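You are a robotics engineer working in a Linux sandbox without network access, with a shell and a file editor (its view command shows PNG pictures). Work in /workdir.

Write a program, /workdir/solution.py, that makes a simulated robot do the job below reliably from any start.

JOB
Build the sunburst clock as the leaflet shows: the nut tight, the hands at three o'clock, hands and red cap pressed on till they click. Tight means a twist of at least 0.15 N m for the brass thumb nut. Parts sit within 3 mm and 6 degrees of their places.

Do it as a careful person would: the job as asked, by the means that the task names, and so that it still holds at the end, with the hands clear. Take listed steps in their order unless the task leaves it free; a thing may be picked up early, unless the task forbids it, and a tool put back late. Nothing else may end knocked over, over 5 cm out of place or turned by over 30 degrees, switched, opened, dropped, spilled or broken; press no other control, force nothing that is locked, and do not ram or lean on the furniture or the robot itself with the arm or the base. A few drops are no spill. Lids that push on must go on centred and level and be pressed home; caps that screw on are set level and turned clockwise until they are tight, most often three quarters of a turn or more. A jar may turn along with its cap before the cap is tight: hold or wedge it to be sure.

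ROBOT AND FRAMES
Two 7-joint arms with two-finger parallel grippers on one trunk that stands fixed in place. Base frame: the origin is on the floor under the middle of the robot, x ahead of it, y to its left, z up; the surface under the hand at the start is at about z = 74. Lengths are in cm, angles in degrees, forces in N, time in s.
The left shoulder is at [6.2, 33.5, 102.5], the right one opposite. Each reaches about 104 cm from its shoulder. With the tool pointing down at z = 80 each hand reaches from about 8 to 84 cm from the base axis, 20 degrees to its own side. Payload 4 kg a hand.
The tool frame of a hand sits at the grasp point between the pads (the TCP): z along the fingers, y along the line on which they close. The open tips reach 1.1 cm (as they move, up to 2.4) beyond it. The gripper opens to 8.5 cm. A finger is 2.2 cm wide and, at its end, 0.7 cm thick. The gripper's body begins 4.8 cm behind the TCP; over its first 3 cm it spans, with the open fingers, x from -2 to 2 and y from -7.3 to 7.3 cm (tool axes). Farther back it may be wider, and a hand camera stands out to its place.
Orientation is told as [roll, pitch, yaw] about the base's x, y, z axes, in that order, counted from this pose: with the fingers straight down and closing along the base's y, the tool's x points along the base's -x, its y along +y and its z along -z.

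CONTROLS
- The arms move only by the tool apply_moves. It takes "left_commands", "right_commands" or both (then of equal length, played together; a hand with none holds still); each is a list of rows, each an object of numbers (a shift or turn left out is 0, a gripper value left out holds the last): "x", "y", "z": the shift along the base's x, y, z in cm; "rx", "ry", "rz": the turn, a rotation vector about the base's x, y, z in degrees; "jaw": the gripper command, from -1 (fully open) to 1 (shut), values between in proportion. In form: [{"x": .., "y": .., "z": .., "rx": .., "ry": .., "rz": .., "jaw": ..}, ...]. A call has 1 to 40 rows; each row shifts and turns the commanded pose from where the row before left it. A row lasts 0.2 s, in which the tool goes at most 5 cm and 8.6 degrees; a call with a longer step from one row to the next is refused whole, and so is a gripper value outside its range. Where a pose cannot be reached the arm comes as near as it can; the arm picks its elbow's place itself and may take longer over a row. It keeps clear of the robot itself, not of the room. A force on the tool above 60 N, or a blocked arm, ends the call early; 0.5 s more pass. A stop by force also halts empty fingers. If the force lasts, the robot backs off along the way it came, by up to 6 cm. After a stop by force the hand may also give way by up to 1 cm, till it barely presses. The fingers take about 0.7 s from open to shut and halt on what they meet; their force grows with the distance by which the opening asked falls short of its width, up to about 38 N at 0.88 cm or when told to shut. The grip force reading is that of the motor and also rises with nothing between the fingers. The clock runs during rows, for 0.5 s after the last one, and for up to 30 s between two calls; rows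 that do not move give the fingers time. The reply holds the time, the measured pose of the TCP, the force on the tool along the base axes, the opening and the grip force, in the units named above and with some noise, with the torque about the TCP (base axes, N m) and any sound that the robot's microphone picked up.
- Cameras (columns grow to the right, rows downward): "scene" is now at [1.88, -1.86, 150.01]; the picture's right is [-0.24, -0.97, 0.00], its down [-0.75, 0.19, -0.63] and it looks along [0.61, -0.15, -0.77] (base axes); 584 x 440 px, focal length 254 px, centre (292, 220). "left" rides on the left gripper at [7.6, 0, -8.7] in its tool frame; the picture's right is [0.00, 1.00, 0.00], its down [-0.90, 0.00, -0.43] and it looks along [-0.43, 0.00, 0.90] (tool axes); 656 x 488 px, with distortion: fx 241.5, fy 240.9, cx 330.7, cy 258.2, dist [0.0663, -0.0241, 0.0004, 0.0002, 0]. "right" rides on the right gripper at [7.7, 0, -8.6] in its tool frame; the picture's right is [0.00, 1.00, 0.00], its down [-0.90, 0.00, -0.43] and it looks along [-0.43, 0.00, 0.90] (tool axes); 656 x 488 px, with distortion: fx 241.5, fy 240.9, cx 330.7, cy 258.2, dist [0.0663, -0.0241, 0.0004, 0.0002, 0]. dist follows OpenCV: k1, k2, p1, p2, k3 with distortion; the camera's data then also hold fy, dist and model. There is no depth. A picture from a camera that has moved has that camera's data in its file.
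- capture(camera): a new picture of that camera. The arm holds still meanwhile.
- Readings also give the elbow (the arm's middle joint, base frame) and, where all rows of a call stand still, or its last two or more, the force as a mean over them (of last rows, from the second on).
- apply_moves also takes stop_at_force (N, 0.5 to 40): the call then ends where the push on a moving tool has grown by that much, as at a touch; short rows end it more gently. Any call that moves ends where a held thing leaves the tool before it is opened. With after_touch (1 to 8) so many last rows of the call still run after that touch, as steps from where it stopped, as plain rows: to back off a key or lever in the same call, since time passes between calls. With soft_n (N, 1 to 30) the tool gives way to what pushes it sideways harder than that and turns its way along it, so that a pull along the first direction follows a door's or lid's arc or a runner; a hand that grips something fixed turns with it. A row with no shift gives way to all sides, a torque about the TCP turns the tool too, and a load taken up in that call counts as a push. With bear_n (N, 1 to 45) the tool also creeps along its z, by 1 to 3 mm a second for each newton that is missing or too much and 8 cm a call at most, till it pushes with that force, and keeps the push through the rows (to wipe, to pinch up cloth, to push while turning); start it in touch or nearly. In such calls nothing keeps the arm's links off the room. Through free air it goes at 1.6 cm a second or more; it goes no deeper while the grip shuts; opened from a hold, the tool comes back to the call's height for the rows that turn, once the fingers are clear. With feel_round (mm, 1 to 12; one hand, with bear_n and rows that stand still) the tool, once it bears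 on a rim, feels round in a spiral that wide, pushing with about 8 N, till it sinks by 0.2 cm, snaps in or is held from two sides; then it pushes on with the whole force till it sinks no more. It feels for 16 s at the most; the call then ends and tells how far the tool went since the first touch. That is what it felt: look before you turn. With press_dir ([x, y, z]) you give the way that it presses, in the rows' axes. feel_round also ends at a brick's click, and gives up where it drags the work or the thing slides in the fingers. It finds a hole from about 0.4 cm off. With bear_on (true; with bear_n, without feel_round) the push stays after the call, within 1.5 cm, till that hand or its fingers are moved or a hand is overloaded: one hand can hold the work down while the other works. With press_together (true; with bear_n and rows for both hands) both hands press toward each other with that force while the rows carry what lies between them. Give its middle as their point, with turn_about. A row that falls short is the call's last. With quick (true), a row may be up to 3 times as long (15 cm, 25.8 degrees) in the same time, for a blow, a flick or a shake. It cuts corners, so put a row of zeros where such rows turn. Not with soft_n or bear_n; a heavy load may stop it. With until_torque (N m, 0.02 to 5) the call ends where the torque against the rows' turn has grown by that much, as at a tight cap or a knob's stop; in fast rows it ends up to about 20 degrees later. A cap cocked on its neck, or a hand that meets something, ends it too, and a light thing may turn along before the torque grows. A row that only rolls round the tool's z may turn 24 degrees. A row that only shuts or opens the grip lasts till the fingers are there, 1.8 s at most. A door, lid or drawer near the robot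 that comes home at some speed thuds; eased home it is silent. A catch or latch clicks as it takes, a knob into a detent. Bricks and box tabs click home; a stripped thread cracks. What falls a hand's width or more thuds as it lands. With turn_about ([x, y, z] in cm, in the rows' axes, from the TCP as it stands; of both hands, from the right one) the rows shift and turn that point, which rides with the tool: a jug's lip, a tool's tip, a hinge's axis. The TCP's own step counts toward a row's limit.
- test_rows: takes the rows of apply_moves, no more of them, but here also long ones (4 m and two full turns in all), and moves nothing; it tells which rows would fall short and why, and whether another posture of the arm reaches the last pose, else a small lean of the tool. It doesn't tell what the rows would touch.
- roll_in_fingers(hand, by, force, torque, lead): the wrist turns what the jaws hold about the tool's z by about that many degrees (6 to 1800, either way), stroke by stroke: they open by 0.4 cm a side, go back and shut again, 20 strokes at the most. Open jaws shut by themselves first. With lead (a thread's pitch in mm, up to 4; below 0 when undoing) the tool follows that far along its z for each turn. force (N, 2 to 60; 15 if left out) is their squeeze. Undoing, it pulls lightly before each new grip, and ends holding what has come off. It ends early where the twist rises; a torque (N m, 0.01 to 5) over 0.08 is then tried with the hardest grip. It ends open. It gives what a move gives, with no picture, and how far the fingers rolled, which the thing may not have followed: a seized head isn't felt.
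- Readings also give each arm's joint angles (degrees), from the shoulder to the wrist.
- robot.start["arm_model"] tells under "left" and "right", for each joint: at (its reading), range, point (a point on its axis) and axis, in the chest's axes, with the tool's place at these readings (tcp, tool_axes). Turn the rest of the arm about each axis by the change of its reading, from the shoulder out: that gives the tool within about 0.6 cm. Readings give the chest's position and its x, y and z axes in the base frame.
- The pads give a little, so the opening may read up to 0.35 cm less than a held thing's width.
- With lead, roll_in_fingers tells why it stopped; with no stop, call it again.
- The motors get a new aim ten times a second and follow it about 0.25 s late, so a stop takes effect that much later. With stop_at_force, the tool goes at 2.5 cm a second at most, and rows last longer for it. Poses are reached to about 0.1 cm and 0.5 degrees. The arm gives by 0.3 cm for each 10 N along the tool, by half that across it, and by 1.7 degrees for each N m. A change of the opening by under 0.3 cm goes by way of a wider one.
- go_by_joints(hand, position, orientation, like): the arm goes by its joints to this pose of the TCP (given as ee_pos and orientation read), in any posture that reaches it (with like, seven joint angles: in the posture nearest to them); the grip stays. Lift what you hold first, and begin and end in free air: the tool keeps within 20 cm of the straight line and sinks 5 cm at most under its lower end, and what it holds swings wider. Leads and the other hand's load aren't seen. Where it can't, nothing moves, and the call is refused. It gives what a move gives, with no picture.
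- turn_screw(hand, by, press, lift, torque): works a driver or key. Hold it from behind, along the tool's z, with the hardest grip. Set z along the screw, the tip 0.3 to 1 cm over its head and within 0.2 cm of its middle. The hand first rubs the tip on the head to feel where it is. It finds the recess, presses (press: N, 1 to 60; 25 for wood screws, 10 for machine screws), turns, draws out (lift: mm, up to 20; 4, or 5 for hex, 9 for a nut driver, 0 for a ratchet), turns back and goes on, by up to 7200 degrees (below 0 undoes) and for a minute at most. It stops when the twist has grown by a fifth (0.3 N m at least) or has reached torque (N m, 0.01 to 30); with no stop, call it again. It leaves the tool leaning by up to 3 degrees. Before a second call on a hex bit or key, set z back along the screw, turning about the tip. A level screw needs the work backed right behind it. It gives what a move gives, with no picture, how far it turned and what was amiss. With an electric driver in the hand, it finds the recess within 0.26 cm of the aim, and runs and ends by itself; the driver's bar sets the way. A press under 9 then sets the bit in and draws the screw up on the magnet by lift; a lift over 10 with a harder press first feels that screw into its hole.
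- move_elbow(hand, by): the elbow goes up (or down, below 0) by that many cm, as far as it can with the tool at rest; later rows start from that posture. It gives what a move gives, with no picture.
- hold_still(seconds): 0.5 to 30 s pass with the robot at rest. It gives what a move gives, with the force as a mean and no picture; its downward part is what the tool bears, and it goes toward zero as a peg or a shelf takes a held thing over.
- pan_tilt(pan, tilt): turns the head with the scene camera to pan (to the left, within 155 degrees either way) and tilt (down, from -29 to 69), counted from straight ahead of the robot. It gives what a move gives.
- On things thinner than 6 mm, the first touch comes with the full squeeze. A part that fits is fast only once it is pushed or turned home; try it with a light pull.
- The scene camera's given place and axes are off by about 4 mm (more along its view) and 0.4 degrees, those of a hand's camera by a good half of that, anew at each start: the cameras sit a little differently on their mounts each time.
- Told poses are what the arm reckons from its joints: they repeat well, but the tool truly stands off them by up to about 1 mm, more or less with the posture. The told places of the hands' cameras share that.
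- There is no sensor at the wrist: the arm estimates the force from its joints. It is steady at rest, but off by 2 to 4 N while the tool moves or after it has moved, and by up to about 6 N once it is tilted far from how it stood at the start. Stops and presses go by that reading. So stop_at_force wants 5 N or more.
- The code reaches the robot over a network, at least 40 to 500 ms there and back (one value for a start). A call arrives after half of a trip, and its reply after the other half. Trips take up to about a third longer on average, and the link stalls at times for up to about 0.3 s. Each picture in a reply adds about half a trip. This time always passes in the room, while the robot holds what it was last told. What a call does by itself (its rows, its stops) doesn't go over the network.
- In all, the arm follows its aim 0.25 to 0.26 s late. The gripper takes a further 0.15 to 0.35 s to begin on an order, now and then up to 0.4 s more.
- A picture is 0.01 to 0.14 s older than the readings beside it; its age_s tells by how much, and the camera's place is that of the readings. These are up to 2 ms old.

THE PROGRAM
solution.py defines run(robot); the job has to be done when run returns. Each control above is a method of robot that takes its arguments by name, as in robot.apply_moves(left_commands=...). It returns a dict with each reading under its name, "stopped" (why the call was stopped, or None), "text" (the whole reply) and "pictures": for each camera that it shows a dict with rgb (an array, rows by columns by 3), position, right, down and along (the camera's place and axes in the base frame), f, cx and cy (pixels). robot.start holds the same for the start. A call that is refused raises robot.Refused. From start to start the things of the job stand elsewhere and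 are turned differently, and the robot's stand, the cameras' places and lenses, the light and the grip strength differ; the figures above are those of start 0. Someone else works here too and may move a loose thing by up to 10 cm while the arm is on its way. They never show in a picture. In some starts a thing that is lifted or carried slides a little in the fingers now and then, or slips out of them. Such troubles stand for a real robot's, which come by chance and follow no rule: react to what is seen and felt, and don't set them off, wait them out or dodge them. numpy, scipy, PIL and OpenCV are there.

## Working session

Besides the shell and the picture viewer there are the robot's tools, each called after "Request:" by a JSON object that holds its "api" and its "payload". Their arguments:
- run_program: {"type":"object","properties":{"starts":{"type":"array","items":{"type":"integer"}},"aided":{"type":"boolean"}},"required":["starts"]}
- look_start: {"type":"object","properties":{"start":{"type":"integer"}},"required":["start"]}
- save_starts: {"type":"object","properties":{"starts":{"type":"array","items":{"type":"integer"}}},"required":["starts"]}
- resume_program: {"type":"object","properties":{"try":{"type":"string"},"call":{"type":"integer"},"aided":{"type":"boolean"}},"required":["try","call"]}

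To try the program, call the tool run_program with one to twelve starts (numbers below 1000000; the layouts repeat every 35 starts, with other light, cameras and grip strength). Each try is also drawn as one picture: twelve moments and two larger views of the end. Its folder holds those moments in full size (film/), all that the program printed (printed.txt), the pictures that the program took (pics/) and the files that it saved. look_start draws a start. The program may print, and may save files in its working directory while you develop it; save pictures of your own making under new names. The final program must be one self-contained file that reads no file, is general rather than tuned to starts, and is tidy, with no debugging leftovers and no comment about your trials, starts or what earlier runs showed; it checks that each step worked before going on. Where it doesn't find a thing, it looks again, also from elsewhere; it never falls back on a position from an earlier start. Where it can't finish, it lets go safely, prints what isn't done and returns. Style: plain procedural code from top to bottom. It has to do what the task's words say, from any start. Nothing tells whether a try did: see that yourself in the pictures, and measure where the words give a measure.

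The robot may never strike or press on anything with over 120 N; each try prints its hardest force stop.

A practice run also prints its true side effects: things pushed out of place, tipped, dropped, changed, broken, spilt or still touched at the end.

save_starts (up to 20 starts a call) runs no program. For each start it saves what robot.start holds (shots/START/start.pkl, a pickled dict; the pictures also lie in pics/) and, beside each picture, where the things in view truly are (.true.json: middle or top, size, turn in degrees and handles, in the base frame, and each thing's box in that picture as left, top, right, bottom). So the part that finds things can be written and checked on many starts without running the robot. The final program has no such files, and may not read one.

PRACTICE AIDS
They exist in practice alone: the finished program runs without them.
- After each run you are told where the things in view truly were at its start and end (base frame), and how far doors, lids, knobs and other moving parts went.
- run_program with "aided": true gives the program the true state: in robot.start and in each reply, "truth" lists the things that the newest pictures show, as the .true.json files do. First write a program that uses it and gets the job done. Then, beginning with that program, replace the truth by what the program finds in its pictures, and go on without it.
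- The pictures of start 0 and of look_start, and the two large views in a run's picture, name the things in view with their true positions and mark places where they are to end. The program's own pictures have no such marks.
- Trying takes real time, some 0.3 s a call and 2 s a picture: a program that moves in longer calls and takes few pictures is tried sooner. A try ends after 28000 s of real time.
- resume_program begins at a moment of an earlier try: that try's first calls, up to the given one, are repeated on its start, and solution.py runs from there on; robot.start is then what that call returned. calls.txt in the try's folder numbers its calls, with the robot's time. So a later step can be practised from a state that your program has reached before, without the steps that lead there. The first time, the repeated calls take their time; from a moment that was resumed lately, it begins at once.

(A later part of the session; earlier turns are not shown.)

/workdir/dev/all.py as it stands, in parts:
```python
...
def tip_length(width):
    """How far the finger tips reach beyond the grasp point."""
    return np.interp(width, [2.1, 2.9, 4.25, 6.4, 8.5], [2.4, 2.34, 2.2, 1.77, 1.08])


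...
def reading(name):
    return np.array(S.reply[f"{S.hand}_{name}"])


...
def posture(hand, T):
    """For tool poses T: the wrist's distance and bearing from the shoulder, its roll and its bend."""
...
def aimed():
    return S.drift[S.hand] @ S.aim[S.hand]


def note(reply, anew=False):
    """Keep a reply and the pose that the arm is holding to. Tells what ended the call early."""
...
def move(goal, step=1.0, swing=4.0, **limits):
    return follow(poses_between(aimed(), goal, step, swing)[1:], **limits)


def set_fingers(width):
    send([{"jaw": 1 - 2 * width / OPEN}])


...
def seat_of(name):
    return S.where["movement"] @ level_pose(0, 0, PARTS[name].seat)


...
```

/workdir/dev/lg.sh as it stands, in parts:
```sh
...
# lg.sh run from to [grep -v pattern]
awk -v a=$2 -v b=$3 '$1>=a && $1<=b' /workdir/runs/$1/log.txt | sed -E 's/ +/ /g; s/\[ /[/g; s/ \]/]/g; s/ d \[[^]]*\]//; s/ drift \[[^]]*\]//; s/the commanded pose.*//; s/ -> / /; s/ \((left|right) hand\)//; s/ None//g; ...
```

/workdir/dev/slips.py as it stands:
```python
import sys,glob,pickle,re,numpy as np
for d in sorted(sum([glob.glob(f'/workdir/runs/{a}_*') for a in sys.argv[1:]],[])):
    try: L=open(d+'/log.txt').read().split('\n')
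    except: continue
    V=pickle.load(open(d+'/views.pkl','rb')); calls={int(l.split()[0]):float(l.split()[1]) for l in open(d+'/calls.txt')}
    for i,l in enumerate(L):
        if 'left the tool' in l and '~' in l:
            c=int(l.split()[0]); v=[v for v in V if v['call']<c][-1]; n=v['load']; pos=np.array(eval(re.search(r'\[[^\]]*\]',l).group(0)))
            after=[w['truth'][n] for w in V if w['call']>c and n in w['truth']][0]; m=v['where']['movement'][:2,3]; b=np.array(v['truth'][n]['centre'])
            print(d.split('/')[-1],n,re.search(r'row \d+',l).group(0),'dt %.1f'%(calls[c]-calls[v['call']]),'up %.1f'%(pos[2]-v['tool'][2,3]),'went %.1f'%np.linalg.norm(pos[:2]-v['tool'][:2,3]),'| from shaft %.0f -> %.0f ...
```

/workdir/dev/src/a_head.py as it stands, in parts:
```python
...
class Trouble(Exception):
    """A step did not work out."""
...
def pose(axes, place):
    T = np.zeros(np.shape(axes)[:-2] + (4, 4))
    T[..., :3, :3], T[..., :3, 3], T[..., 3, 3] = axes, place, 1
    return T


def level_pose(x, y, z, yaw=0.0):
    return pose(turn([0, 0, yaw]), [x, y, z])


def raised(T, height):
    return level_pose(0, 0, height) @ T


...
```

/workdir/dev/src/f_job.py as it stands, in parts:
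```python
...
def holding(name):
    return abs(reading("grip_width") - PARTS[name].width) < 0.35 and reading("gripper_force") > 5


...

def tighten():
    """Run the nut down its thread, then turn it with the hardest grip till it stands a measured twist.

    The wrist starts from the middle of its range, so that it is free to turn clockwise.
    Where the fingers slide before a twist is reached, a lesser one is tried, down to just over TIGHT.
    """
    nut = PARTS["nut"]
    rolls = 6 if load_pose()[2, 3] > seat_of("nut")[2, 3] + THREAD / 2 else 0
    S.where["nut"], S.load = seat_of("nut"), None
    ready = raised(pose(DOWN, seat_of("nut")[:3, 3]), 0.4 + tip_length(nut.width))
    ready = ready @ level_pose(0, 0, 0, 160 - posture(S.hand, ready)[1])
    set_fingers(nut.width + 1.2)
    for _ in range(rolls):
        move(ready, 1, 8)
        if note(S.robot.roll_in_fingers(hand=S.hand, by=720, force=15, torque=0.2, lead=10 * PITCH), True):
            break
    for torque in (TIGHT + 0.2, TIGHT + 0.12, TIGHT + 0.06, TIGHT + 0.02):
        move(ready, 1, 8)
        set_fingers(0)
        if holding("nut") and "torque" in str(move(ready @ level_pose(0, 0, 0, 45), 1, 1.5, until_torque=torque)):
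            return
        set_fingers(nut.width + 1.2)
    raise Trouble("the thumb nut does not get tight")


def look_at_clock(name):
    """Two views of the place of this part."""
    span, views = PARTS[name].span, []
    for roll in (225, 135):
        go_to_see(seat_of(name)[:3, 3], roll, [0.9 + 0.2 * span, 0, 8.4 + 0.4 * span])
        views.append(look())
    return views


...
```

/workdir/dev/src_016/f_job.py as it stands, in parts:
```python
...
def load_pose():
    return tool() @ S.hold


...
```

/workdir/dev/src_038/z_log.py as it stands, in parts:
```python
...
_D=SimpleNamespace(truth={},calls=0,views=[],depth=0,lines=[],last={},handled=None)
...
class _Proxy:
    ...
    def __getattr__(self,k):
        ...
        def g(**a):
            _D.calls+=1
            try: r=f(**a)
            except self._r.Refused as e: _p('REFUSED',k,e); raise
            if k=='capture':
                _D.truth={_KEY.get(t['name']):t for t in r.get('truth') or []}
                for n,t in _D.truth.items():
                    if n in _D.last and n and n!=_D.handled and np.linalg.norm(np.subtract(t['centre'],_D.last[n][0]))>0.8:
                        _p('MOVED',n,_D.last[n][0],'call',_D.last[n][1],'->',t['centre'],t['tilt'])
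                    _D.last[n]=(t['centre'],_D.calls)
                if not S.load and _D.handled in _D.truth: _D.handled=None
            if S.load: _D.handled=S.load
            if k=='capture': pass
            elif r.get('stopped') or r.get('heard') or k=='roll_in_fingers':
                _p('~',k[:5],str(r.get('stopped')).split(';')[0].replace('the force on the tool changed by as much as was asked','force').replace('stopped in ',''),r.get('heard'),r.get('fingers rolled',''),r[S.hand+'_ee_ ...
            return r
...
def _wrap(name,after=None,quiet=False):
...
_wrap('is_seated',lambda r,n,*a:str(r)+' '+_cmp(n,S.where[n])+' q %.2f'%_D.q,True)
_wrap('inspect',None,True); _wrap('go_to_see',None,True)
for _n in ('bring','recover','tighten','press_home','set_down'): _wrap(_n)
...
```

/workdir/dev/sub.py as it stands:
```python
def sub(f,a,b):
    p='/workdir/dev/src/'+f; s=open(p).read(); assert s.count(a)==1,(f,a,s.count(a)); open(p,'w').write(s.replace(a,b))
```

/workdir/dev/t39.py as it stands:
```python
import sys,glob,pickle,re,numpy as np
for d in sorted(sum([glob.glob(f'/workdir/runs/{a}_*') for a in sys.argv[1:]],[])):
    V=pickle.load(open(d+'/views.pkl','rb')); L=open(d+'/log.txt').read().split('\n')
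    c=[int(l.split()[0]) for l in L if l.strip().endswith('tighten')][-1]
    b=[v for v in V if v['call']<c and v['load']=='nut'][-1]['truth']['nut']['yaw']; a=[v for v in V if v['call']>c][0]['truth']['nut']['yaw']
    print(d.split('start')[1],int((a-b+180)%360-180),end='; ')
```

Request:
{"api": "resume_program", "payload": {"try": "045_start6007", "call": 187, "aided": true}}

```text
start 6007: the program ran to its end; ended at 696 s after 153 calls; force stops 0; side effects: none; picture: runs/048_start6007/film.png
truly, at the start (base frame, cm): gold sunburst middle [62.3, 60.1, 75.7], turned -36.0 degrees; marble clock face middle [69.2, 23.6, 75.7], turned 0.0 degrees; purple spacer ring middle [73.5, -4.6, 74.4], turned 161.0 degrees; brass thumb nut middle [67.2, 7.2, 75.2], turned -156.0 degrees; short hour hand middle [47.8, 28.9, 75.2], turned -179.0 degrees; long minute hand middle [49.5, 7.9, 75.2], turned 127.0 degrees; red shaft cap middle [57.0, 3.4, 75.4], turned -122.0 degrees; clock movement middle [62.5, 40.0, 78.3], turned -90.0 degrees; blue project board middle [60.5, 40.0, 75.0], turned -90.0 degrees
truly, at the end (base frame, cm): gold sunburst middle [62.6, 40.1, 77.3], turned -93.0 degrees; marble clock face middle [62.6, 40.1, 77.8], turned -93.0 degrees; purple spacer ring middle [62.6, 40.1, 77.8], turned 154.0 degrees; brass thumb nut middle [62.6, 40.0, 78.7], turned -174.0 degrees; short hour hand middle [47.8, 28.9, 75.2], turned -179.0 degrees; long minute hand middle [49.5, 8.0, 75.2], turned 127.0 degrees; clock movement middle [62.6, 40.0, 78.3], turned -90.0 degrees; blue project board middle [60.5, 40.0, 75.0], turned -90.0 degrees; clock leaflet middle [90.1, 35.8, 87.3], turned -91.0 degrees
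[-152, -91] [62.71, 40.01, 80.97] [0.1, -0.2, -153.3]
0 yaw -156.3 twist 0.18 later 0.16 w 2.39 2.39 g 26.9 dFz -0.5 [-154, -90] 
1 yaw -159.0 twist 0.02 later 0.01 w 2.39 2.39 g 27.2 dFz -0.3 [-154, -90] 
2 yaw -162.4 twist 0.03 later 0.00 w 2.39 2.37 g 26.3 dFz 1.8 [-155, -91] 
3 yaw -165.1 twist 0.10 later 0.10 w 2.37 2.37 g 26.1 dFz 0.2 [-154, -90] 
4 yaw -168.4 twist 0.14 later 0.11 w 2.37 2.31 g 26.9 dFz 0.3 [-155, -91] 
5 yaw -170.9 twist 0.05 later 0.02 w 2.31 2.31 g 26.8 dFz 1.4 [-157, -91] 
6 yaw -174.0 twist 0.11 later 0.06 w 2.31 2.31 g 27.5 dFz -0.1 [-159, -91] 
7 yaw -176.9 twist 0.12 later 0.06 w 2.31 2.31 g 26.7 dFz 0.9 [-162, -91] 
8 yaw -179.8 twist 0.10 later 0.09 w 2.31 2.31 g 26.3 dFz -0.3 [-164, -91] 
9 yaw 177.2 twist 0.25 later 0.15 w 2.31 2.31 g 26.8 dFz 0.1 [-166, -91] 
10 yaw 174.3 twist 0.18 later 0.13 w 2.31 2.31 g 27.1 dFz 0.7 [-168, -91] 
11 yaw 171.1 twist 0.20 later 0.15 w 2.37 2.37 g 26.8 dFz -0.2 [-170, -91] 
12 yaw 168.3 twist 0.20 later 0.16 w 2.37 2.37 g 27.0 dFz 0.3 [-172, -91] 
13 yaw 165.1 twist 0.17 later 0.07 w 2.37 2.37 g 27.4 dFz 0.5 [-172, -91] 
14 yaw 162.0 twist 0.14 later 0.09 w 2.37 2.39 g 27.1 dFz 0.0 [-172, -91] 
15 yaw 158.9 twist 0.03 later -0.02 w 2.39 2.39 g 27.0 dFz 3.1 [-173, -91] 
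16 yaw 155.9 twist 0.07 later 0.06 w 2.39 2.39 g 26.5 dFz -0.1 [-173, -91] 
17 yaw 152.9 twist 0.14 later 0.11 w 2.39 2.39 g 27.2 dFz -0.2 [-173, -91] 
18 yaw 149.7 twist 0.04 later 0.04 w 2.39 2.37 g 26.5 dFz 0.0 [-173, -91] 
19 yaw 146.7 twist 0.09 later 0.11 w 2.37 2.37 g 26.7 dFz 0.4 [-172, -90] 
20 yaw 144.0 twist 0.12 later 0.10 w 2.37 2.31 g 26.7 dFz 0.1 [-173, -91] 
21 yaw 141.1 twist 0.10 later 0.06 w 2.31 2.31 g 26.3 dFz 1.5 [-173, -91] 
22 yaw 138.3 twist 0.23 later 0.15 w 2.31 2.37 g 26.7 dFz -0.6 [-173, -91] 
23 yaw 135.3 twist 0.33 later 0.29 w 2.37 2.37 g 26.9 dFz 1.8 [-174, -91] 
24 yaw 132.1 twist 0.34 later 0.28 w 2.37 2.37 g 26.9 dFz -0.3 [-174, -90] 
25 yaw 129.1 twist 0.12 later 0.11 w 2.39 2.39 g 26.5 dFz 0.3 [-175, -91] 
26 yaw 125.9 twist 0.18 later 0.14 w 2.39 2.39 g 26.7 dFz 1.2 [-175, -91] 
27 yaw 123.0 twist -0.03 later -0.04 w 2.39 2.39 g 26.9 dFz 1.0 [-174, -90] 
28 yaw 119.9 twist 0.06 later 0.06 w 2.39 2.39 g 26.2 dFz 1.6 [-175, -90] 
29 yaw 116.6 twist -0.05 later -0.06 w 2.39 2.37 g 26.9 dFz -1.2 [-174, -90]
```

```bash
cd /workdir/dev && cp -r src src_045 && python3 - <<'P'
from sub import sub
import re
s=open('src/f_job.py').read()
a=s.index('def tighten():'); b=s.index('def look_at_clock')
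new='''def twist_nut():
    """Turn the nut a little with the hardest grip and tell the twist that it then stands.

    The arm's estimate wanders while it moves, so the twist is the estimate's drop as the fingers open.
    """
    set_fingers(0)
    if not holding("nut"):
        raise Trouble("the fingers missed the thumb nut")
    move(aimed() @ level_pose(0, 0, 0, 4), 1, 2)
    loaded = reading("moment")[2]
    set_fingers(PARTS["nut"].width + 0.8)
    return loaded - reading("moment")[2]


def tighten():
    """Run the nut down its thread, then go on in short strokes till it has twice stood well over TIGHT.

    The wrist starts from the middle of its range, so that it is free to turn clockwise.
    The fingers drive the nut only where they meet its flats, so some strokes do little.
    """
    nut = PARTS["nut"]
    rolls = 6 if load_pose()[2, 3] > seat_of("nut")[2, 3] + THREAD / 2 else 0
    S.where["nut"], S.load = seat_of("nut"), None
    ready = raised(pose(DOWN, seat_of("nut")[:3, 3]), 0.4 + tip_length(nut.width))
    ready = ready @ level_pose(0, 0, 0, 160 - posture(S.hand, ready)[1])
    set_fingers(nut.width + 1.2)
    for _ in range(rolls):
        move(ready, 1, 8)
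        if note(S.robot.roll_in_fingers(hand=S.hand, by=720, force=15, torque=0.2, lead=10 * PITCH), True):
            break
    move(raised(ready, -0.15), 1, 8)
    twists = []
    while len(twists) < 28 and sum(twist > TIGHT + 0.07 for twist in twists) < 2:
        twists.append(twist_nut())
    if sorted(twists)[-2] < TIGHT + 0.01:
        raise Trouble("the thumb nut does not get tight")


'''
open('src/f_job.py','w').write(s[:a]+new+s[b:])
sub('src/z_log.py',"_wrap('inspect',None,True)","_wrap('twist_nut',lambda r:'%.2f g %s'%(r,_D.g),True)\n_wrap('inspect',None,True)")
sub('src/z_log.py',"            if S.load: _D.handled=S.load\n","            if S.load: _D.handled=S.load\n            if r.get(S.hand+'_gripper_force',0)>10: _D.g=r[S.hand+'_gripper_force']\n")
P
cat sub.py; ./mk.sh; cat > t42.py <<'P'
import sys,glob,re
for d in sorted(glob.glob(f'/workdir/runs/{sys.argv[1]}_*')):
    L=open(d+'/log.txt').read(); T=re.findall(r'twist_nut -> (\S+) g (\S+)',L)
    print(d.split('start')[1],'g',T[0][1] if T else '-',' '.join('%d'%round(100*float(t)) for t,_ in T),'CRACK' if 'crack' in L else '')
P
```

```text
def sub(f,a,b):
    p='/workdir/dev/src/'+f; s=open(p).read(); assert s.count(a)==1,(f,a,s.count(a)); open(p,'w').write(s.replace(a,b))
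1458 ../solution.pyTraceback (most recent call last):
  File "<stdin>", line 45, in <module>
  File "/workdir/dev/sub.py", line 2, in sub
    p='/workdir/dev/src/'+f; s=open(p).read(); assert s.count(a)==1,(f,a,s.count(a)); open(p,'w').write(s.replace(a,b))
                               ~~~~^^^
FileNotFoundError: [Errno 2] No such file or directory: '/workdir/dev/src/src/z_log.py'
```

```bash
cd /workdir/dev && python3 - <<'P'
from sub import sub
sub('z_log.py',"_wrap('inspect',None,True)","_wrap('twist_nut',lambda r:'%.2f g %s'%(r,_D.g),True)\n_wrap('inspect',None,True)")
sub('z_log.py',"            if S.load: _D.handled=S.load\n","            if S.load: _D.handled=S.load\n            if r.get(S.hand+'_gripper_force',0)>10: _D.g=r[S.hand+'_gripper_force']\n")
P
./mk.sh; grep -n "def twist_nut" -A38 ../solution.py | head -45
```

```text
1460 ../solution.py
1215:def twist_nut():
1216-    """Turn the nut a little with the hardest grip and tell the twist that it then stands.
1217-
1218-    The arm's estimate wanders while it moves, so the twist is the estimate's drop as the fingers open.
1219-    """
1220-    set_fingers(0)
1221-    if not holding("nut"):
1222-        raise Trouble("the fingers missed the thumb nut")
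1223-    move(aimed() @ level_pose(0, 0, 0, 4), 1, 2)
1224-    loaded = reading("moment")[2]
1225-    set_fingers(PARTS["nut"].width + 0.8)
1226-    return loaded - reading("moment")[2]
1227-
1228-
1229-def tighten():
1230-    """Run the nut down its thread, then go on in short strokes till it has twice stood well over TIGHT.
1231-
1232-    The wrist starts from the middle of its range, so that it is free to turn clockwise.
1233-    The fingers drive the nut only where they meet its flats, so some strokes do little.
1234-    """
1235-    nut = PARTS["nut"]
1236-    rolls = 6 if load_pose()[2, 3] > seat_of("nut")[2, 3] + THREAD / 2 else 0
1237-    S.where["nut"], S.load = seat_of("nut"), None
1238-    ready = raised(pose(DOWN, seat_of("nut")[:3, 3]), 0.4 + tip_length(nut.width))
1239-    ready = ready @ level_pose(0, 0, 0, 160 - posture(S.hand, ready)[1])
1240-    set_fingers(nut.width + 1.2)
1241-    for _ in range(rolls):
1242-        move(ready, 1, 8)
1243-        if note(S.robot.roll_in_fingers(hand=S.hand, by=720, force=15, torque=0.2, lead=10 * PITCH), True):
1244-            break
1245-    move(raised(ready, -0.15), 1, 8)
1246-    twists = []
1247-    while len(twists) < 28 and sum(twist > TIGHT + 0.07 for twist in twists) < 2:
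1248-        twists.append(twist_nut())
1249-    if sorted(twists)[-2] < TIGHT + 0.01:
1250-        raise Trouble("the thumb nut does not get tight")
1251-
1252-
1253-def look_at_clock(name):
```

Request:
{"api": "run_program", "payload": {"starts": [5007,3,6007,6003,145,6013,6014,6015,6016,6017,6018,6019], "aided": true}}

```text
start 5007: the program ran to its end; ended at 1060 s after 385 calls; force stops 0; side effects: none; picture: runs/049_start5007/film.png
truly, at the start (base frame, cm): gold sunburst middle [95.0, 10.4, 75.7], turned 4.0 degrees; marble clock face middle [68.1, -27.9, 75.7], turned -139.0 degrees; purple spacer ring middle [62.6, -16.1, 75.2], turned 119.0 degrees; brass thumb nut middle [44.3, -46.1, 75.2], turned 112.0 degrees; short hour hand middle [53.9, -18.4, 75.2], turned -64.0 degrees; long minute hand middle [44.7, -19.4, 75.2], turned -26.0 degrees; red shaft cap middle [35.3, -28.9, 75.4], turned -57.0 degrees; clock movement middle [72.5, -15.9, 78.3], turned -135.0 degrees; blue project board middle [71.1, -14.5, 75.0], turned -135.0 degrees
truly, at the end (base frame, cm): gold sunburst middle [72.5, -15.9, 77.3], turned -139.0 degrees; marble clock face middle [72.5, -15.9, 77.8], turned -139.0 degrees; purple spacer ring middle [72.5, -15.9, 77.8], turned 83.0 degrees; brass thumb nut middle [72.5, -16.0, 78.7], turned 95.0 degrees; short hour hand middle [71.4, -16.9, 79.8], turned -139.0 degrees; long minute hand middle [74.0, -17.6, 80.7], turned -138.0 degrees; red shaft cap middle [72.5, -16.0, 81.7], turned -62.0 degrees; clock movement middle [72.5, -16.0, 78.3], turned -135.0 degrees; blue project board middle [71.1, -14.5, 75.0], turned -135.0 degrees; clock leaflet middle [99.6, -29.8, 87.3], turned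 -128.0 degrees
done ['sunburst', 'face', 'ring', 'nut', 'hour', 'minute', 'cap'] t 1060 cpu 56 calls 385

start 3: the program ran to its end; ended at 845 s after 279 calls; force stops 0; side effects: none; picture: runs/049_start3/film.png
truly, at the start (base frame, cm): gold sunburst middle [62.8, 61.2, 75.7], turned 9.0 degrees; marble clock face middle [65.8, 20.7, 75.7], turned 29.0 degrees; purple spacer ring middle [75.7, 6.8, 75.2], turned 37.0 degrees; brass thumb nut middle [64.4, 8.3, 75.2], turned 150.0 degrees; short hour hand middle [45.9, 21.5, 75.2], turned 98.0 degrees; long minute hand middle [48.8, 14.6, 75.2], turned -4.0 degrees; red shaft cap middle [57.9, 2.7, 75.4], turned -172.0 degrees; clock movement middle [62.5, 40.0, 78.3], turned -90.0 degrees; blue project board middle [60.5, 40.0, 75.0], turned -90.0 degrees
truly, at the end (base frame, cm): gold sunburst middle [62.5, 40.1, 77.3], turned -93.0 degrees; marble clock face middle [62.5, 40.0, 77.8], turned -93.0 degrees; purple spacer ring middle [62.5, 40.1, 77.8], turned 42.0 degrees; brass thumb nut middle [62.5, 40.0, 78.7], turned 133.0 degrees; short hour hand middle [62.5, 38.6, 79.8], turned -91.0 degrees; long minute hand middle [64.8, 39.9, 80.7], turned -93.0 degrees; red shaft cap middle [62.5, 40.0, 81.7], turned -175.0 degrees; blue project board middle [60.5, 40.0, 75.0], turned -90.0 degrees; clock leaflet middle [93.4, 43.3, 87.3], turned -92.0 degrees
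done ['sunburst', 'face', 'ring', 'nut', 'hour', 'minute', 'cap'] t 845 cpu 50 calls 279

start 6007: the program ran to its end; ended at 825 s after 330 calls; force stops 0; side effects: none; picture: runs/049_start6007/film.png
truly, at the start (base frame, cm): gold sunburst middle [62.3, 60.1, 75.7], turned -36.0 degrees; marble clock face middle [69.2, 23.6, 75.7], turned 0.0 degrees; purple spacer ring middle [73.5, -4.6, 74.4], turned 161.0 degrees; brass thumb nut middle [67.2, 7.2, 75.2], turned -156.0 degrees; short hour hand middle [47.8, 28.9, 75.2], turned -179.0 degrees; long minute hand middle [49.5, 7.9, 75.2], turned 127.0 degrees; red shaft cap middle [57.0, 3.4, 75.4], turned -122.0 degrees; clock movement middle [62.5, 40.0, 78.3], turned -90.0 degrees; blue project board middle [60.5, 40.0, 75.0], turned -90.0 degrees
truly, at the end (base frame, cm): gold sunburst middle [62.5, 40.1, 77.3], turned -93.0 degrees; marble clock face middle [62.5, 40.1, 77.8], turned -93.0 degrees; purple spacer ring middle [62.5, 40.0, 77.8], turned 155.0 degrees; brass thumb nut middle [62.5, 40.0, 78.7], turned -175.0 degrees; short hour hand middle [62.5, 38.6, 79.8], turned -92.0 degrees; long minute hand middle [64.8, 39.9, 80.7], turned -93.0 degrees; red shaft cap middle [62.5, 40.0, 81.7], turned -124.0 degrees; blue project board middle [60.5, 40.0, 75.0], turned -90.0 degrees; clock leaflet middle [90.1, 35.8, 87.3], turned -91.0 degrees
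done ['sunburst', 'face', 'ring', 'nut', 'hour', 'minute', 'cap'] t 825 cpu 51 calls 330

start 6003: the program ran to its end; ended at 975 s after 367 calls; force stops 0; side effects: none; picture: runs/049_start6003/film.png
truly, at the start (base frame, cm): gold sunburst middle [92.8, 4.5, 75.7], turned 20.0 degrees; marble clock face middle [60.8, -34.6, 75.7], turned -120.0 degrees; purple spacer ring middle [44.2, -47.6, 75.1], turned -24.0 degrees; brass thumb nut middle [52.9, -44.3, 75.2], turned 0.0 degrees; short hour hand middle [58.5, -15.6, 75.2], turned 115.0 degrees; long minute hand middle [44.5, -27.8, 75.2], turned 59.0 degrees; red shaft cap middle [37.4, -33.3, 75.4], turned -18.0 degrees
truly, at the end (base frame, cm): gold sunburst middle [72.4, -15.9, 77.3], turned -137.0 degrees; marble clock face middle [72.5, -16.0, 77.8], turned -137.0 degrees; purple spacer ring middle [72.5, -15.9, 77.8], turned -28.0 degrees; brass thumb nut middle [72.5, -16.0, 78.7], turned -21.0 degrees; short hour hand middle [71.5, -16.9, 79.8], turned -137.0 degrees; long minute hand middle [74.0, -17.6, 80.7], turned -136.0 degrees; red shaft cap middle [72.5, -16.0, 81.7], turned -38.0 degrees; clock movement middle [72.5, -16.0, 78.3], turned -135.0 degrees; blue project board middle [71.1, -14.5, 75.0], turned -135.0 degrees; clock leaflet middle [91.6, -39.4, 87.3], turned -128.0 degrees
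done ['sunburst', 'face', 'ring', 'nut', 'hour', 'minute', 'cap'] t 975 cpu 53 calls 367
332 900 MOVED cap [37.4, -33.3, 75.4] call 329 -> [42.0, -25.1, 75.4] 0
332 900 TROUBLE the red cap is no longer where it was

start 145: the program ran to its end; ended at 718 s after 262 calls; force stops 0; side effects: none; picture: runs/049_start145/film.png
truly, at the start (base frame, cm): gold sunburst middle [62.9, 68.2, 75.7], turned -71.0 degrees; marble clock face middle [75.1, 1.0, 75.7], turned 0.0 degrees; purple spacer ring middle [55.1, 3.4, 75.2], turned 65.0 degrees; brass thumb nut middle [65.0, -1.7, 75.2], turned -166.0 degrees; short hour hand middle [50.8, 25.7, 75.2], turned 89.0 degrees; long minute hand middle [49.6, 16.7, 75.2], turned 1.0 degrees; red shaft cap middle [60.5, 9.1, 75.4], turned -14.0 degrees; blue project board middle [65.5, 40.0, 75.0], turned -90.0 degrees; clock movement middle [67.5, 40.0, 78.3], turned -90.0 degrees
truly, at the end (base frame, cm): gold sunburst middle [67.5, 40.0, 77.3], turned -92.0 degrees; marble clock face middle [67.5, 40.0, 77.8], turned -91.0 degrees; purple spacer ring middle [67.5, 40.0, 77.8], turned 63.0 degrees; brass thumb nut middle [67.5, 40.0, 78.7], turned 172.0 degrees; short hour hand middle [67.5, 38.6, 79.8], turned -91.0 degrees; long minute hand middle [69.8, 39.9, 80.7], turned -91.0 degrees; red shaft cap middle [67.5, 40.0, 81.7], turned -15.0 degrees; blue project board middle [65.5, 40.0, 75.0], turned -90.0 degrees; clock leaflet middle [97.6, 48.3, 87.3], turned -83.0 degrees
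done ['sunburst', 'face', 'ring', 'nut', 'hour', 'minute', 'cap'] t 718 cpu 49 calls 262

start 6013: the program ran to its end; ended at 873 s after 296 calls; force stops 0; side effects: none; picture: runs/049_start6013/film.png
truly, at the start (base frame, cm): gold sunburst middle [74.8, 67.8, 75.7], turned -99.0 degrees; marble clock face middle [77.2, 31.4, 75.7], turned 8.0 degrees; purple spacer ring middle [65.6, 37.2, 75.2], turned 72.0 degrees; brass thumb nut middle [67.9, 12.0, 75.2], turned -125.0 degrees; short hour hand middle [65.5, 26.8, 75.2], turned 142.0 degrees; long minute hand middle [54.5, 19.8, 75.2], turned 179.0 degrees; red shaft cap middle [61.1, 4.0, 75.4], turned 24.0 degrees; blue project board middle [70.5, 45.0, 75.0], turned -90.0 degrees; clock movement middle [72.5, 45.0, 78.3], turned -90.0 degrees
truly, at the end (base frame, cm): gold sunburst middle [72.5, 45.1, 77.3], turned -90.0 degrees; marble clock face middle [72.5, 45.1, 77.8], turned -90.0 degrees; purple spacer ring middle [72.5, 45.1, 77.8], turned 71.0 degrees; brass thumb nut middle [72.5, 45.0, 78.7], turned -141.0 degrees; short hour hand middle [72.5, 43.6, 79.8], turned -90.0 degrees; long minute hand middle [74.8, 45.0, 80.7], turned -90.0 degrees; red shaft cap middle [72.5, 45.0, 81.7], turned 23.0 degrees; blue project board middle [70.5, 45.0, 75.0], turned -90.0 degrees; clock leaflet middle [101.3, 51.9, 87.3], turned -88.0 degrees
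done ['sunburst', 'face', 'ring', 'nut', 'hour', 'minute', 'cap'] t 873 cpu 55 calls 296

start 6014: the program ran to its end; ended at 734 s after 289 calls; force stops 0; side effects: none; picture: runs/049_start6014/film.png
truly, at the start (base frame, cm): gold sunburst middle [85.5, 0.1, 75.7], turned -144.0 degrees; marble clock face middle [65.5, -28.3, 75.7], turned 133.0 degrees; purple spacer ring middle [36.5, -42.5, 74.4], turned -172.0 degrees; brass thumb nut middle [48.6, -37.4, 75.2], turned -90.0 degrees; short hour hand middle [59.0, -13.6, 75.2], turned -125.0 degrees; long minute hand middle [47.8, -27.8, 75.2], turned -91.0 degrees; red shaft cap middle [39.0, -25.2, 75.4], turned 149.0 degrees; clock leaflet middle [87.9, -42.7, 87.3], turned -133.0 degrees
truly, at the end (base frame, cm): gold sunburst middle [72.5, -16.0, 77.3], turned -137.0 degrees; marble clock face middle [72.5, -15.9, 77.8], turned -137.0 degrees; purple spacer ring middle [72.5, -15.9, 77.8], turned 140.0 degrees; brass thumb nut middle [72.5, -16.0, 78.7], turned -103.0 degrees; short hour hand middle [71.5, -16.9, 79.8], turned -137.0 degrees; long minute hand middle [74.0, -17.6, 80.7], turned -136.0 degrees; red shaft cap middle [72.5, -16.0, 81.7], turned 147.0 degrees; blue project board middle [71.1, -14.5, 75.0], turned -135.0 degrees; clock leaflet middle [87.9, -42.7, 87.3], turned -133.0 degrees
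done ['sunburst', 'face', 'ring', 'nut', 'hour', 'minute', 'cap'] t 734 cpu 55 calls 289
104 210 MOVED face [59.7, -31.5, 75.7] call 101 -> [59.3, -40.3, 75.7] 0
104 210 TROUBLE the clock face is no longer where it was

start 6015: the program ran to its end; ended at 856 s after 362 calls; force stops 0; side effects: none; picture: runs/049_start6015/film.png
truly, at the start (base frame, cm): gold sunburst middle [66.0, 56.4, 75.7], turned 4.0 degrees; marble clock face middle [70.5, 14.5, 75.7], turned 79.0 degrees; purple spacer ring middle [73.6, -2.5, 75.0], turned -46.0 degrees; brass thumb nut middle [55.6, -0.8, 75.2], turned -125.0 degrees; short hour hand middle [50.8, 23.3, 75.2], turned 5.0 degrees; long minute hand middle [54.4, 14.5, 75.2], turned -149.0 degrees; red shaft cap middle [50.9, 2.5, 75.4], turned 19.0 degrees; clock movement middle [62.5, 40.0, 78.3], turned -90.0 degrees; blue project board middle [60.5, 40.0, 75.0], turned -90.0 degrees
truly, at the end (base frame, cm): gold sunburst middle [62.5, 39.9, 77.3], turned -89.0 degrees; marble clock face middle [62.5, 39.9, 77.8], turned -89.0 degrees; purple spacer ring middle [62.5, 40.0, 77.8], turned -50.0 degrees; brass thumb nut middle [62.5, 40.0, 78.7], turned -141.0 degrees; short hour hand middle [62.5, 38.6, 79.8], turned -90.0 degrees; long minute hand middle [64.8, 40.0, 80.7], turned -89.0 degrees; red shaft cap middle [62.5, 40.0, 81.7], turned 23.0 degrees; blue project board middle [60.5, 40.0, 75.0], turned -90.0 degrees; clock leaflet middle [91.4, 50.4, 87.3], turned -87.0 degrees
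done ['sunburst', 'face', 'ring', 'nut', 'hour', 'minute', 'cap'] t 856 cpu 49 calls 362
40 86 MOVED sunburst [66.0, 56.4, 75.7] call 37 -> [65.3, 64.9, 75.7] 0
40 86 TROUBLE the gold sunburst is no longer where it was

start 6016: the program ran to its end; ended at 899 s after 351 calls; force stops 0; side effects: none; picture: runs/049_start6016/film.png
truly, at the start (base frame, cm): gold sunburst middle [66.9, 70.1, 75.7], turned 57.0 degrees; marble clock face middle [71.5, 36.2, 75.7], turned 13.0 degrees; purple spacer ring middle [75.7, 21.2, 75.2], turned 127.0 degrees; brass thumb nut middle [64.0, 22.9, 75.2], turned -141.0 degrees; short hour hand middle [50.2, 37.3, 75.2], turned -111.0 degrees; long minute hand middle [51.0, 26.6, 75.2], turned 149.0 degrees; red shaft cap middle [53.6, 9.9, 75.4], turned -145.0 degrees; clock movement middle [67.5, 50.0, 78.3], turned -90.0 degrees; blue project board middle [65.5, 50.0, 75.0], turned -90.0 degrees
truly, at the end (base frame, cm): gold sunburst middle [67.5, 50.0, 77.3], turned -89.0 degrees; marble clock face middle [67.5, 50.0, 77.8], turned -89.0 degrees; purple spacer ring middle [67.6, 50.0, 77.8], turned 124.0 degrees; brass thumb nut middle [67.5, 50.0, 78.7], turned -159.0 degrees; short hour hand middle [67.5, 48.6, 79.8], turned -89.0 degrees; long minute hand middle [69.8, 50.0, 80.7], turned -89.0 degrees; red shaft cap middle [67.5, 50.0, 81.7], turned -144.0 degrees; blue project board middle [65.5, 50.0, 75.0], turned -90.0 degrees; clock leaflet middle [96.1, 52.1, 87.3], turned -85.0 degrees
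done ['sunburst', 'face', 'ring', 'nut', 'hour', 'minute', 'cap'] t 899 cpu 47 calls 351

start 6017: the program ran to its end; ended at 722 s after 276 calls; force stops 0; side effects: none; picture: runs/049_start6017/film.png
truly, at the start (base frame, cm): gold sunburst middle [62.3, 71.6, 75.7], turned 137.0 degrees; marble clock face middle [72.4, 38.2, 75.7], turned -167.0 degrees; purple spacer ring middle [81.6, 24.8, 75.2], turned 85.0 degrees; brass thumb nut middle [63.1, 15.8, 75.2], turned 44.0 degrees; short hour hand middle [49.8, 38.2, 75.2], turned -54.0 degrees; long minute hand middle [57.1, 28.1, 75.2], turned -179.0 degrees; red shaft cap middle [52.6, 16.8, 75.4], turned -65.0 degrees; blue project board middle [65.5, 50.0, 75.0], turned -90.0 degrees; clock movement middle [67.5, 50.0, 78.3], turned -90.0 degrees
truly, at the end (base frame, cm): gold sunburst middle [67.5, 50.1, 77.3], turned -90.0 degrees; marble clock face middle [67.5, 50.1, 77.8], turned -90.0 degrees; purple spacer ring middle [67.5, 50.0, 77.8], turned 82.0 degrees; brass thumb nut middle [67.5, 50.0, 78.7], turned 27.0 degrees; short hour hand middle [67.5, 48.6, 79.8], turned -91.0 degrees; long minute hand middle [69.7, 50.0, 80.7], turned -91.0 degrees; red shaft cap middle [67.5, 50.0, 81.7], turned -66.0 degrees; blue project board middle [65.5, 50.0, 75.0], turned -90.0 degrees; clock leaflet middle [97.0, 55.5, 87.3], turned -89.0 degrees
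done ['sunburst', 'face', 'ring', 'nut', 'hour', 'minute', 'cap'] t 722 cpu 49 calls 276

start 6018: the program ran to its end; ended at 780 s after 273 calls; force stops 0; side effects: none; picture: runs/049_start6018/film.png
truly, at the start (base frame, cm): gold sunburst middle [60.4, 69.1, 75.7], turned 18.0 degrees; marble clock face middle [68.8, 26.5, 75.7], turned 108.0 degrees; purple spacer ring middle [64.7, -4.5, 74.4], turned -105.0 degrees; brass thumb nut middle [71.4, 8.2, 75.2], turned 173.0 degrees; short hour hand middle [54.2, 26.2, 75.2], turned -27.0 degrees; long minute hand middle [46.3, 10.9, 75.2], turned 45.0 degrees; red shaft cap middle [56.6, 3.6, 75.4], turned 138.0 degrees; clock movement middle [62.5, 40.0, 78.3], turned -90.0 degrees; blue project board middle [60.5, 40.0, 75.0], turned -90.0 degrees
truly, at the end (base frame, cm): gold sunburst middle [62.5, 40.0, 77.3], turned -92.0 degrees; marble clock face middle [62.5, 40.0, 77.8], turned -92.0 degrees; purple spacer ring middle [62.5, 39.9, 77.8], turned -138.0 degrees; brass thumb nut middle [62.5, 40.0, 78.7], turned 151.0 degrees; short hour hand middle [62.5, 38.6, 79.8], turned -91.0 degrees; long minute hand middle [64.8, 39.9, 80.7], turned -91.0 degrees; red shaft cap middle [62.5, 40.0, 81.7], turned 137.0 degrees; blue project board middle [60.5, 40.0, 75.0], turned -90.0 degrees; clock leaflet middle [92.7, 37.8, 87.3], turned -98.0 degrees
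done ['sunburst', 'face', 'ring', 'nut', 'hour', 'minute', 'cap'] t 780 cpu 53 calls 273

start 6019: the program ran to its end; ended at 797 s after 292 calls; force stops 0; side effects: none; picture: runs/049_start6019/film.png
truly, at the start (base frame, cm): gold sunburst middle [82.0, 2.6, 75.7], turned -57.0 degrees; marble clock face middle [60.8, -34.6, 75.7], turned -120.0 degrees; purple spacer ring middle [58.8, -49.9, 75.2], turned 86.0 degrees; brass thumb nut middle [44.2, -35.7, 75.2], turned -155.0 degrees; short hour hand middle [53.5, -21.5, 75.2], turned -135.0 degrees; long minute hand middle [49.4, -19.2, 75.2], turned -28.0 degrees; red shaft cap middle [48.3, -26.0, 75.4], turned 53.0 degrees; blue project board middle [71.1, -14.5, 75.0], turned -135.0 degrees; clock movement middle [72.5, -15.9, 78.3], turned -135.0 degrees
truly, at the end (base frame, cm): gold sunburst middle [72.5, -15.9, 77.3], turned -139.0 degrees; marble clock face middle [72.5, -15.9, 77.8], turned -139.0 degrees; purple spacer ring middle [72.5, -15.9, 77.8], turned 55.0 degrees; brass thumb nut middle [72.5, -15.9, 78.7], turned -163.0 degrees; short hour hand middle [71.4, -16.8, 79.8], turned -139.0 degrees; long minute hand middle [74.0, -17.6, 80.7], turned -138.0 degrees; red shaft cap middle [72.5, -15.9, 81.7], turned 55.0 degrees; clock movement middle [72.5, -15.9, 78.3], turned -135.0 degrees; blue project board middle [71.1, -14.5, 75.0], turned -135.0 degrees; clock leaflet middle [95.2, -35.8, 87.3], turned -124.0 degrees
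done ['sunburst', 'face', 'ring', 'nut', 'hour', 'minute', 'cap'] t 797 cpu 46 calls 292
58 146 MOVED face [60.8, -34.6, 75.7] call 55 -> [53.4, -41.0, 75.7] 0
58 146 TROUBLE the clock face is no longer where it was
```

```bash
cd /workdir && python3 dev/t39.py 049; echo; python3 dev/t42.py 049; python3 dev/slips.py 049; for s in 6019 6014; do grep -B6 -A14 'tighten$' runs/049_start$s/log.txt | sed -E 's/ +/ /g' | cut -c1-200; done
```

```text
145 -23; 3 -19; 5007 -18; 6003 -22; 6007 -20; 6013 -16; 6014 -13; 6015 -16; 6016 -19; 6017 -19; 6018 -23; 6019 -14; 
145 g 36.3 4 8 18 16 9 8 32 31 
3 g 44.3 28 27 
5007 g 22.8 3 6 13 14 14 7 7 7 -1 9 19 11 10 16 7 5 0 9 18 15 11 10 1 4 2 11 19 14 
6003 g 26.6 8 11 18 13 5 -4 11 4 3 22 22 19 18 22 10 3 14 14 34 12 9 7 7 5 22 
6007 g 26.4 21 9 20 16 8 9 11 7 23 2 14 13 10 6 12 -1 4 35 
6013 g 21.8 0 26 18 23 
6014 g 25.7 35 28 
6015 g 23.9 22 12 14 9 -1 11 15 13 5 3 -3 7 1 6 13 33 15 16 -4 -1 0 -3 8 19 10 18 6 21 
6016 g 22.2 12 8 5 2 -3 10 13 12 9 14 11 7 1 9 18 17 13 13 9 5 3 10 15 14 11 10 9 12 
6017 g 44.2 20 23 22 
6018 g 36.7 6 18 20 25 29 
6019 g 21.2 22 16 13 0 22 -3 1 21 29 10 9 23 
049_start3 ring row 11 dt 3.3 up 2.9 went 9.9 | from shaft 26 -> 23 moved 3.4 tilt 0 z 75.2
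049_start6019 nut row 9 dt 2.7 up 1.8 went 7.7 | from shaft 34 -> 32 moved 2.1 tilt 0 z 75.2
132 303 plan -> right lean 0 roll 228 seat
137 316 take_hold -> w 2.31 q 0.68 drift [-0.09 0.09 0.01]
138 316 check_load -> [ 46.3 -35.08 75.24] yaw -134.0 tilt 0.1 | true [46.0, -34.6, 75.3] -149.0 0 err [ 0.3 -0.48 -0.06] q 0.78 h [0.02 0.01 2.54] d [-0.07 0.11 0. ]
140 323 check_load -> [ 72.6 -16.16 82.69] yaw -134.0 tilt 0.1 | true [72.6, -16.1, 82.7] -149.0 0 err [ 0. -0.06 -0.01] q 0.79 h [0.03 0.01 2.54] d [-0.03 -0.02 0.01]
142 325 ~ apply row 17 (right hand): force None [72.49, -16.01, 81.52] F [-0.3, 1.4, 0.4] M [-0.31, -0.11, 0.17] w 2.31
142 329 lower -> gap 1.23 z 78.98
142 329 tighten
145 332 ~ roll_ None None 720.0 [72.55, -15.92, 80.67] F [1.1, 0.5, -0.9] M [-0.19, 0.23, 0.02] w 3.56
147 386 ~ roll_ None None 720.0 [72.54, -15.94, 80.77] F [0.2, 1.1, -0.7] M [-0.26, 0.01, 0.0] w 3.59
149 442 ~ roll_ None None 720.0 [72.52, -15.94, 80.77] F [1.3, 0.8, -1.1] M [-0.27, 0.21, 0.16] w 3.59
151 498 ~ roll_ the twist at the wrist rose to the torque asked for None 22.0 [72.48, -16.0, 80.97] F [0.3, 0.6, 0.0] M [-0.25, -0.04, -0.11] w 3.69
155 518 twist_nut -> 0.22 g 21.2
158 522 twist_nut -> 0.16 g 20.6
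161 527 twist_nut -> 0.13 g 21.2
164 531 twist_nut -> 0.00 g 20.7
167 536 twist_nut -> 0.22 g 20.9
170 540 twist_nut -> -0.03 g 21.1
173 544 twist_nut -> 0.01 g 21.0
176 549 twist_nut -> 0.21 g 21.0
179 553 twist_nut -> 0.29 g 20.5
182 558 twist_nut -> 0.10 g 20.5
163 330 plan -> right lean 0 roll 229 seat
168 341 take_hold -> w 2.32 q 0.69 drift [-0.01 0.03 -0.01]
169 341 check_load -> [ 48.16 -36.97 75.23] yaw -136.0 tilt 0.0 | true [48.5, -37.4, 75.3] -90.0 0 err [-0.34 0.43 -0.07] q 0.76 h [-0.04 0.02 2.56] d [ 0.01 0.04 -0.02]
171 347 check_load -> [ 72.62 -15.96 82.64] yaw -136.0 tilt 0.0 | true [72.6, -15.9, 82.6] -90.0 0 err [ 0.02 -0.06 0.04] q 0.84 h [-0.02 0.02 2.55] d [-0.01 0.01 -0.01]
173 349 ~ apply row 17 (right hand): force None [72.53, -15.92, 81.52] F [1.3, 0.6, -0.3] M [-0.08, 0.3, -0.13] w 2.32
173 353 lower -> gap 1.21 z 78.96
173 353 tighten
176 355 ~ roll_ None None 720.0 [72.46, -15.93, 80.77] F [-0.2, -0.5, -0.9] M [-0.17, -0.03, -0.06] w 3.56
178 410 ~ roll_ None None 720.0 [72.48, -15.89, 80.79] F [0.1, 0.2, -0.9] M [-0.2, 0.05, -0.05] w 3.6
180 464 ~ roll_ None None 720.0 [72.42, -16.0, 80.74] F [0.3, 0.0, -1.2] M [-0.05, 0.14, -0.16] w 3.69
182 520 ~ roll_ the twist at the wrist rose to the torque asked for None 27.0 [72.55, -15.86, 80.99] F [1.2, -0.7, -0.5] M [0.07, 0.15, -0.09] w 3.64
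186 540 twist_nut -> 0.35 g 25.7
189 544 twist_nut -> 0.28 g 26.1
197 556 is_seated -> True [ 72.46 -16.01 78.69] yaw -136.0 tilt 0.0 | true [72.5, -15.9, 78.7] -103.0 0 err [-0.04 -0.11 -0.01] q 0.50
203 567 bring hour True
209 581 measure -> [ 55.99 -18.19 75.2 ] yaw -127.9 tilt 0.0 | true [56.1, -18.5, 75.2] -126.0 0 err [-0.11 0.31 0. ] q 0.76
209 581 plan -> right lean 0 roll 79 seat
214 591 take_hold -> w 1.56 q 0.86 drift [ 0.02 -0.01 -0.01]
215 591 check_load -> [ 56.06 -18.23 75.22] yaw -125.2 tilt 0.0 | true [56.1, -18.5, 75.2] -125.0 0 err [-0.04 0.27 0.02] q 0.83 h [-0.02 0.03 2.66] d [ 0.04 -0.01 0. ]
217 595 check_load -> [ 71.41 -16.95 82.63] yaw -137.6 tilt 0.1 | true [71.5, -17.0, 82.6] -137.0 0 err [-0.09 0.05 0.03] q 0.84 h [-0.02 0.05 2.66] d [ 0.01 -0. -0.01]
219 600 lower -> gap -0.00 z 80.05
```

```bash
cd /workdir/dev && python3 - <<'P'
from sub import sub
sub('f_job.py',"till it has twice stood well over TIGHT.","till it has often stood well over TIGHT.")
sub('f_job.py',"    The fingers drive the nut only where they meet its flats, so some strokes do little.\n","    The fingers drive the nut only where they meet its flats, so some strokes do little;\n    a weak grip goes through all the strokes and has to reach TIGHT in two of them.\n")
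sub('f_job.py',"for twist in twists) < 2:","for twist in twists) < 4:")
sub('f_job.py',"if sorted(twists)[-2] < TIGHT + 0.01:","if sorted(twists)[-2] < TIGHT:")
P
./mk.sh
```

```text
1461 ../solution.py
```

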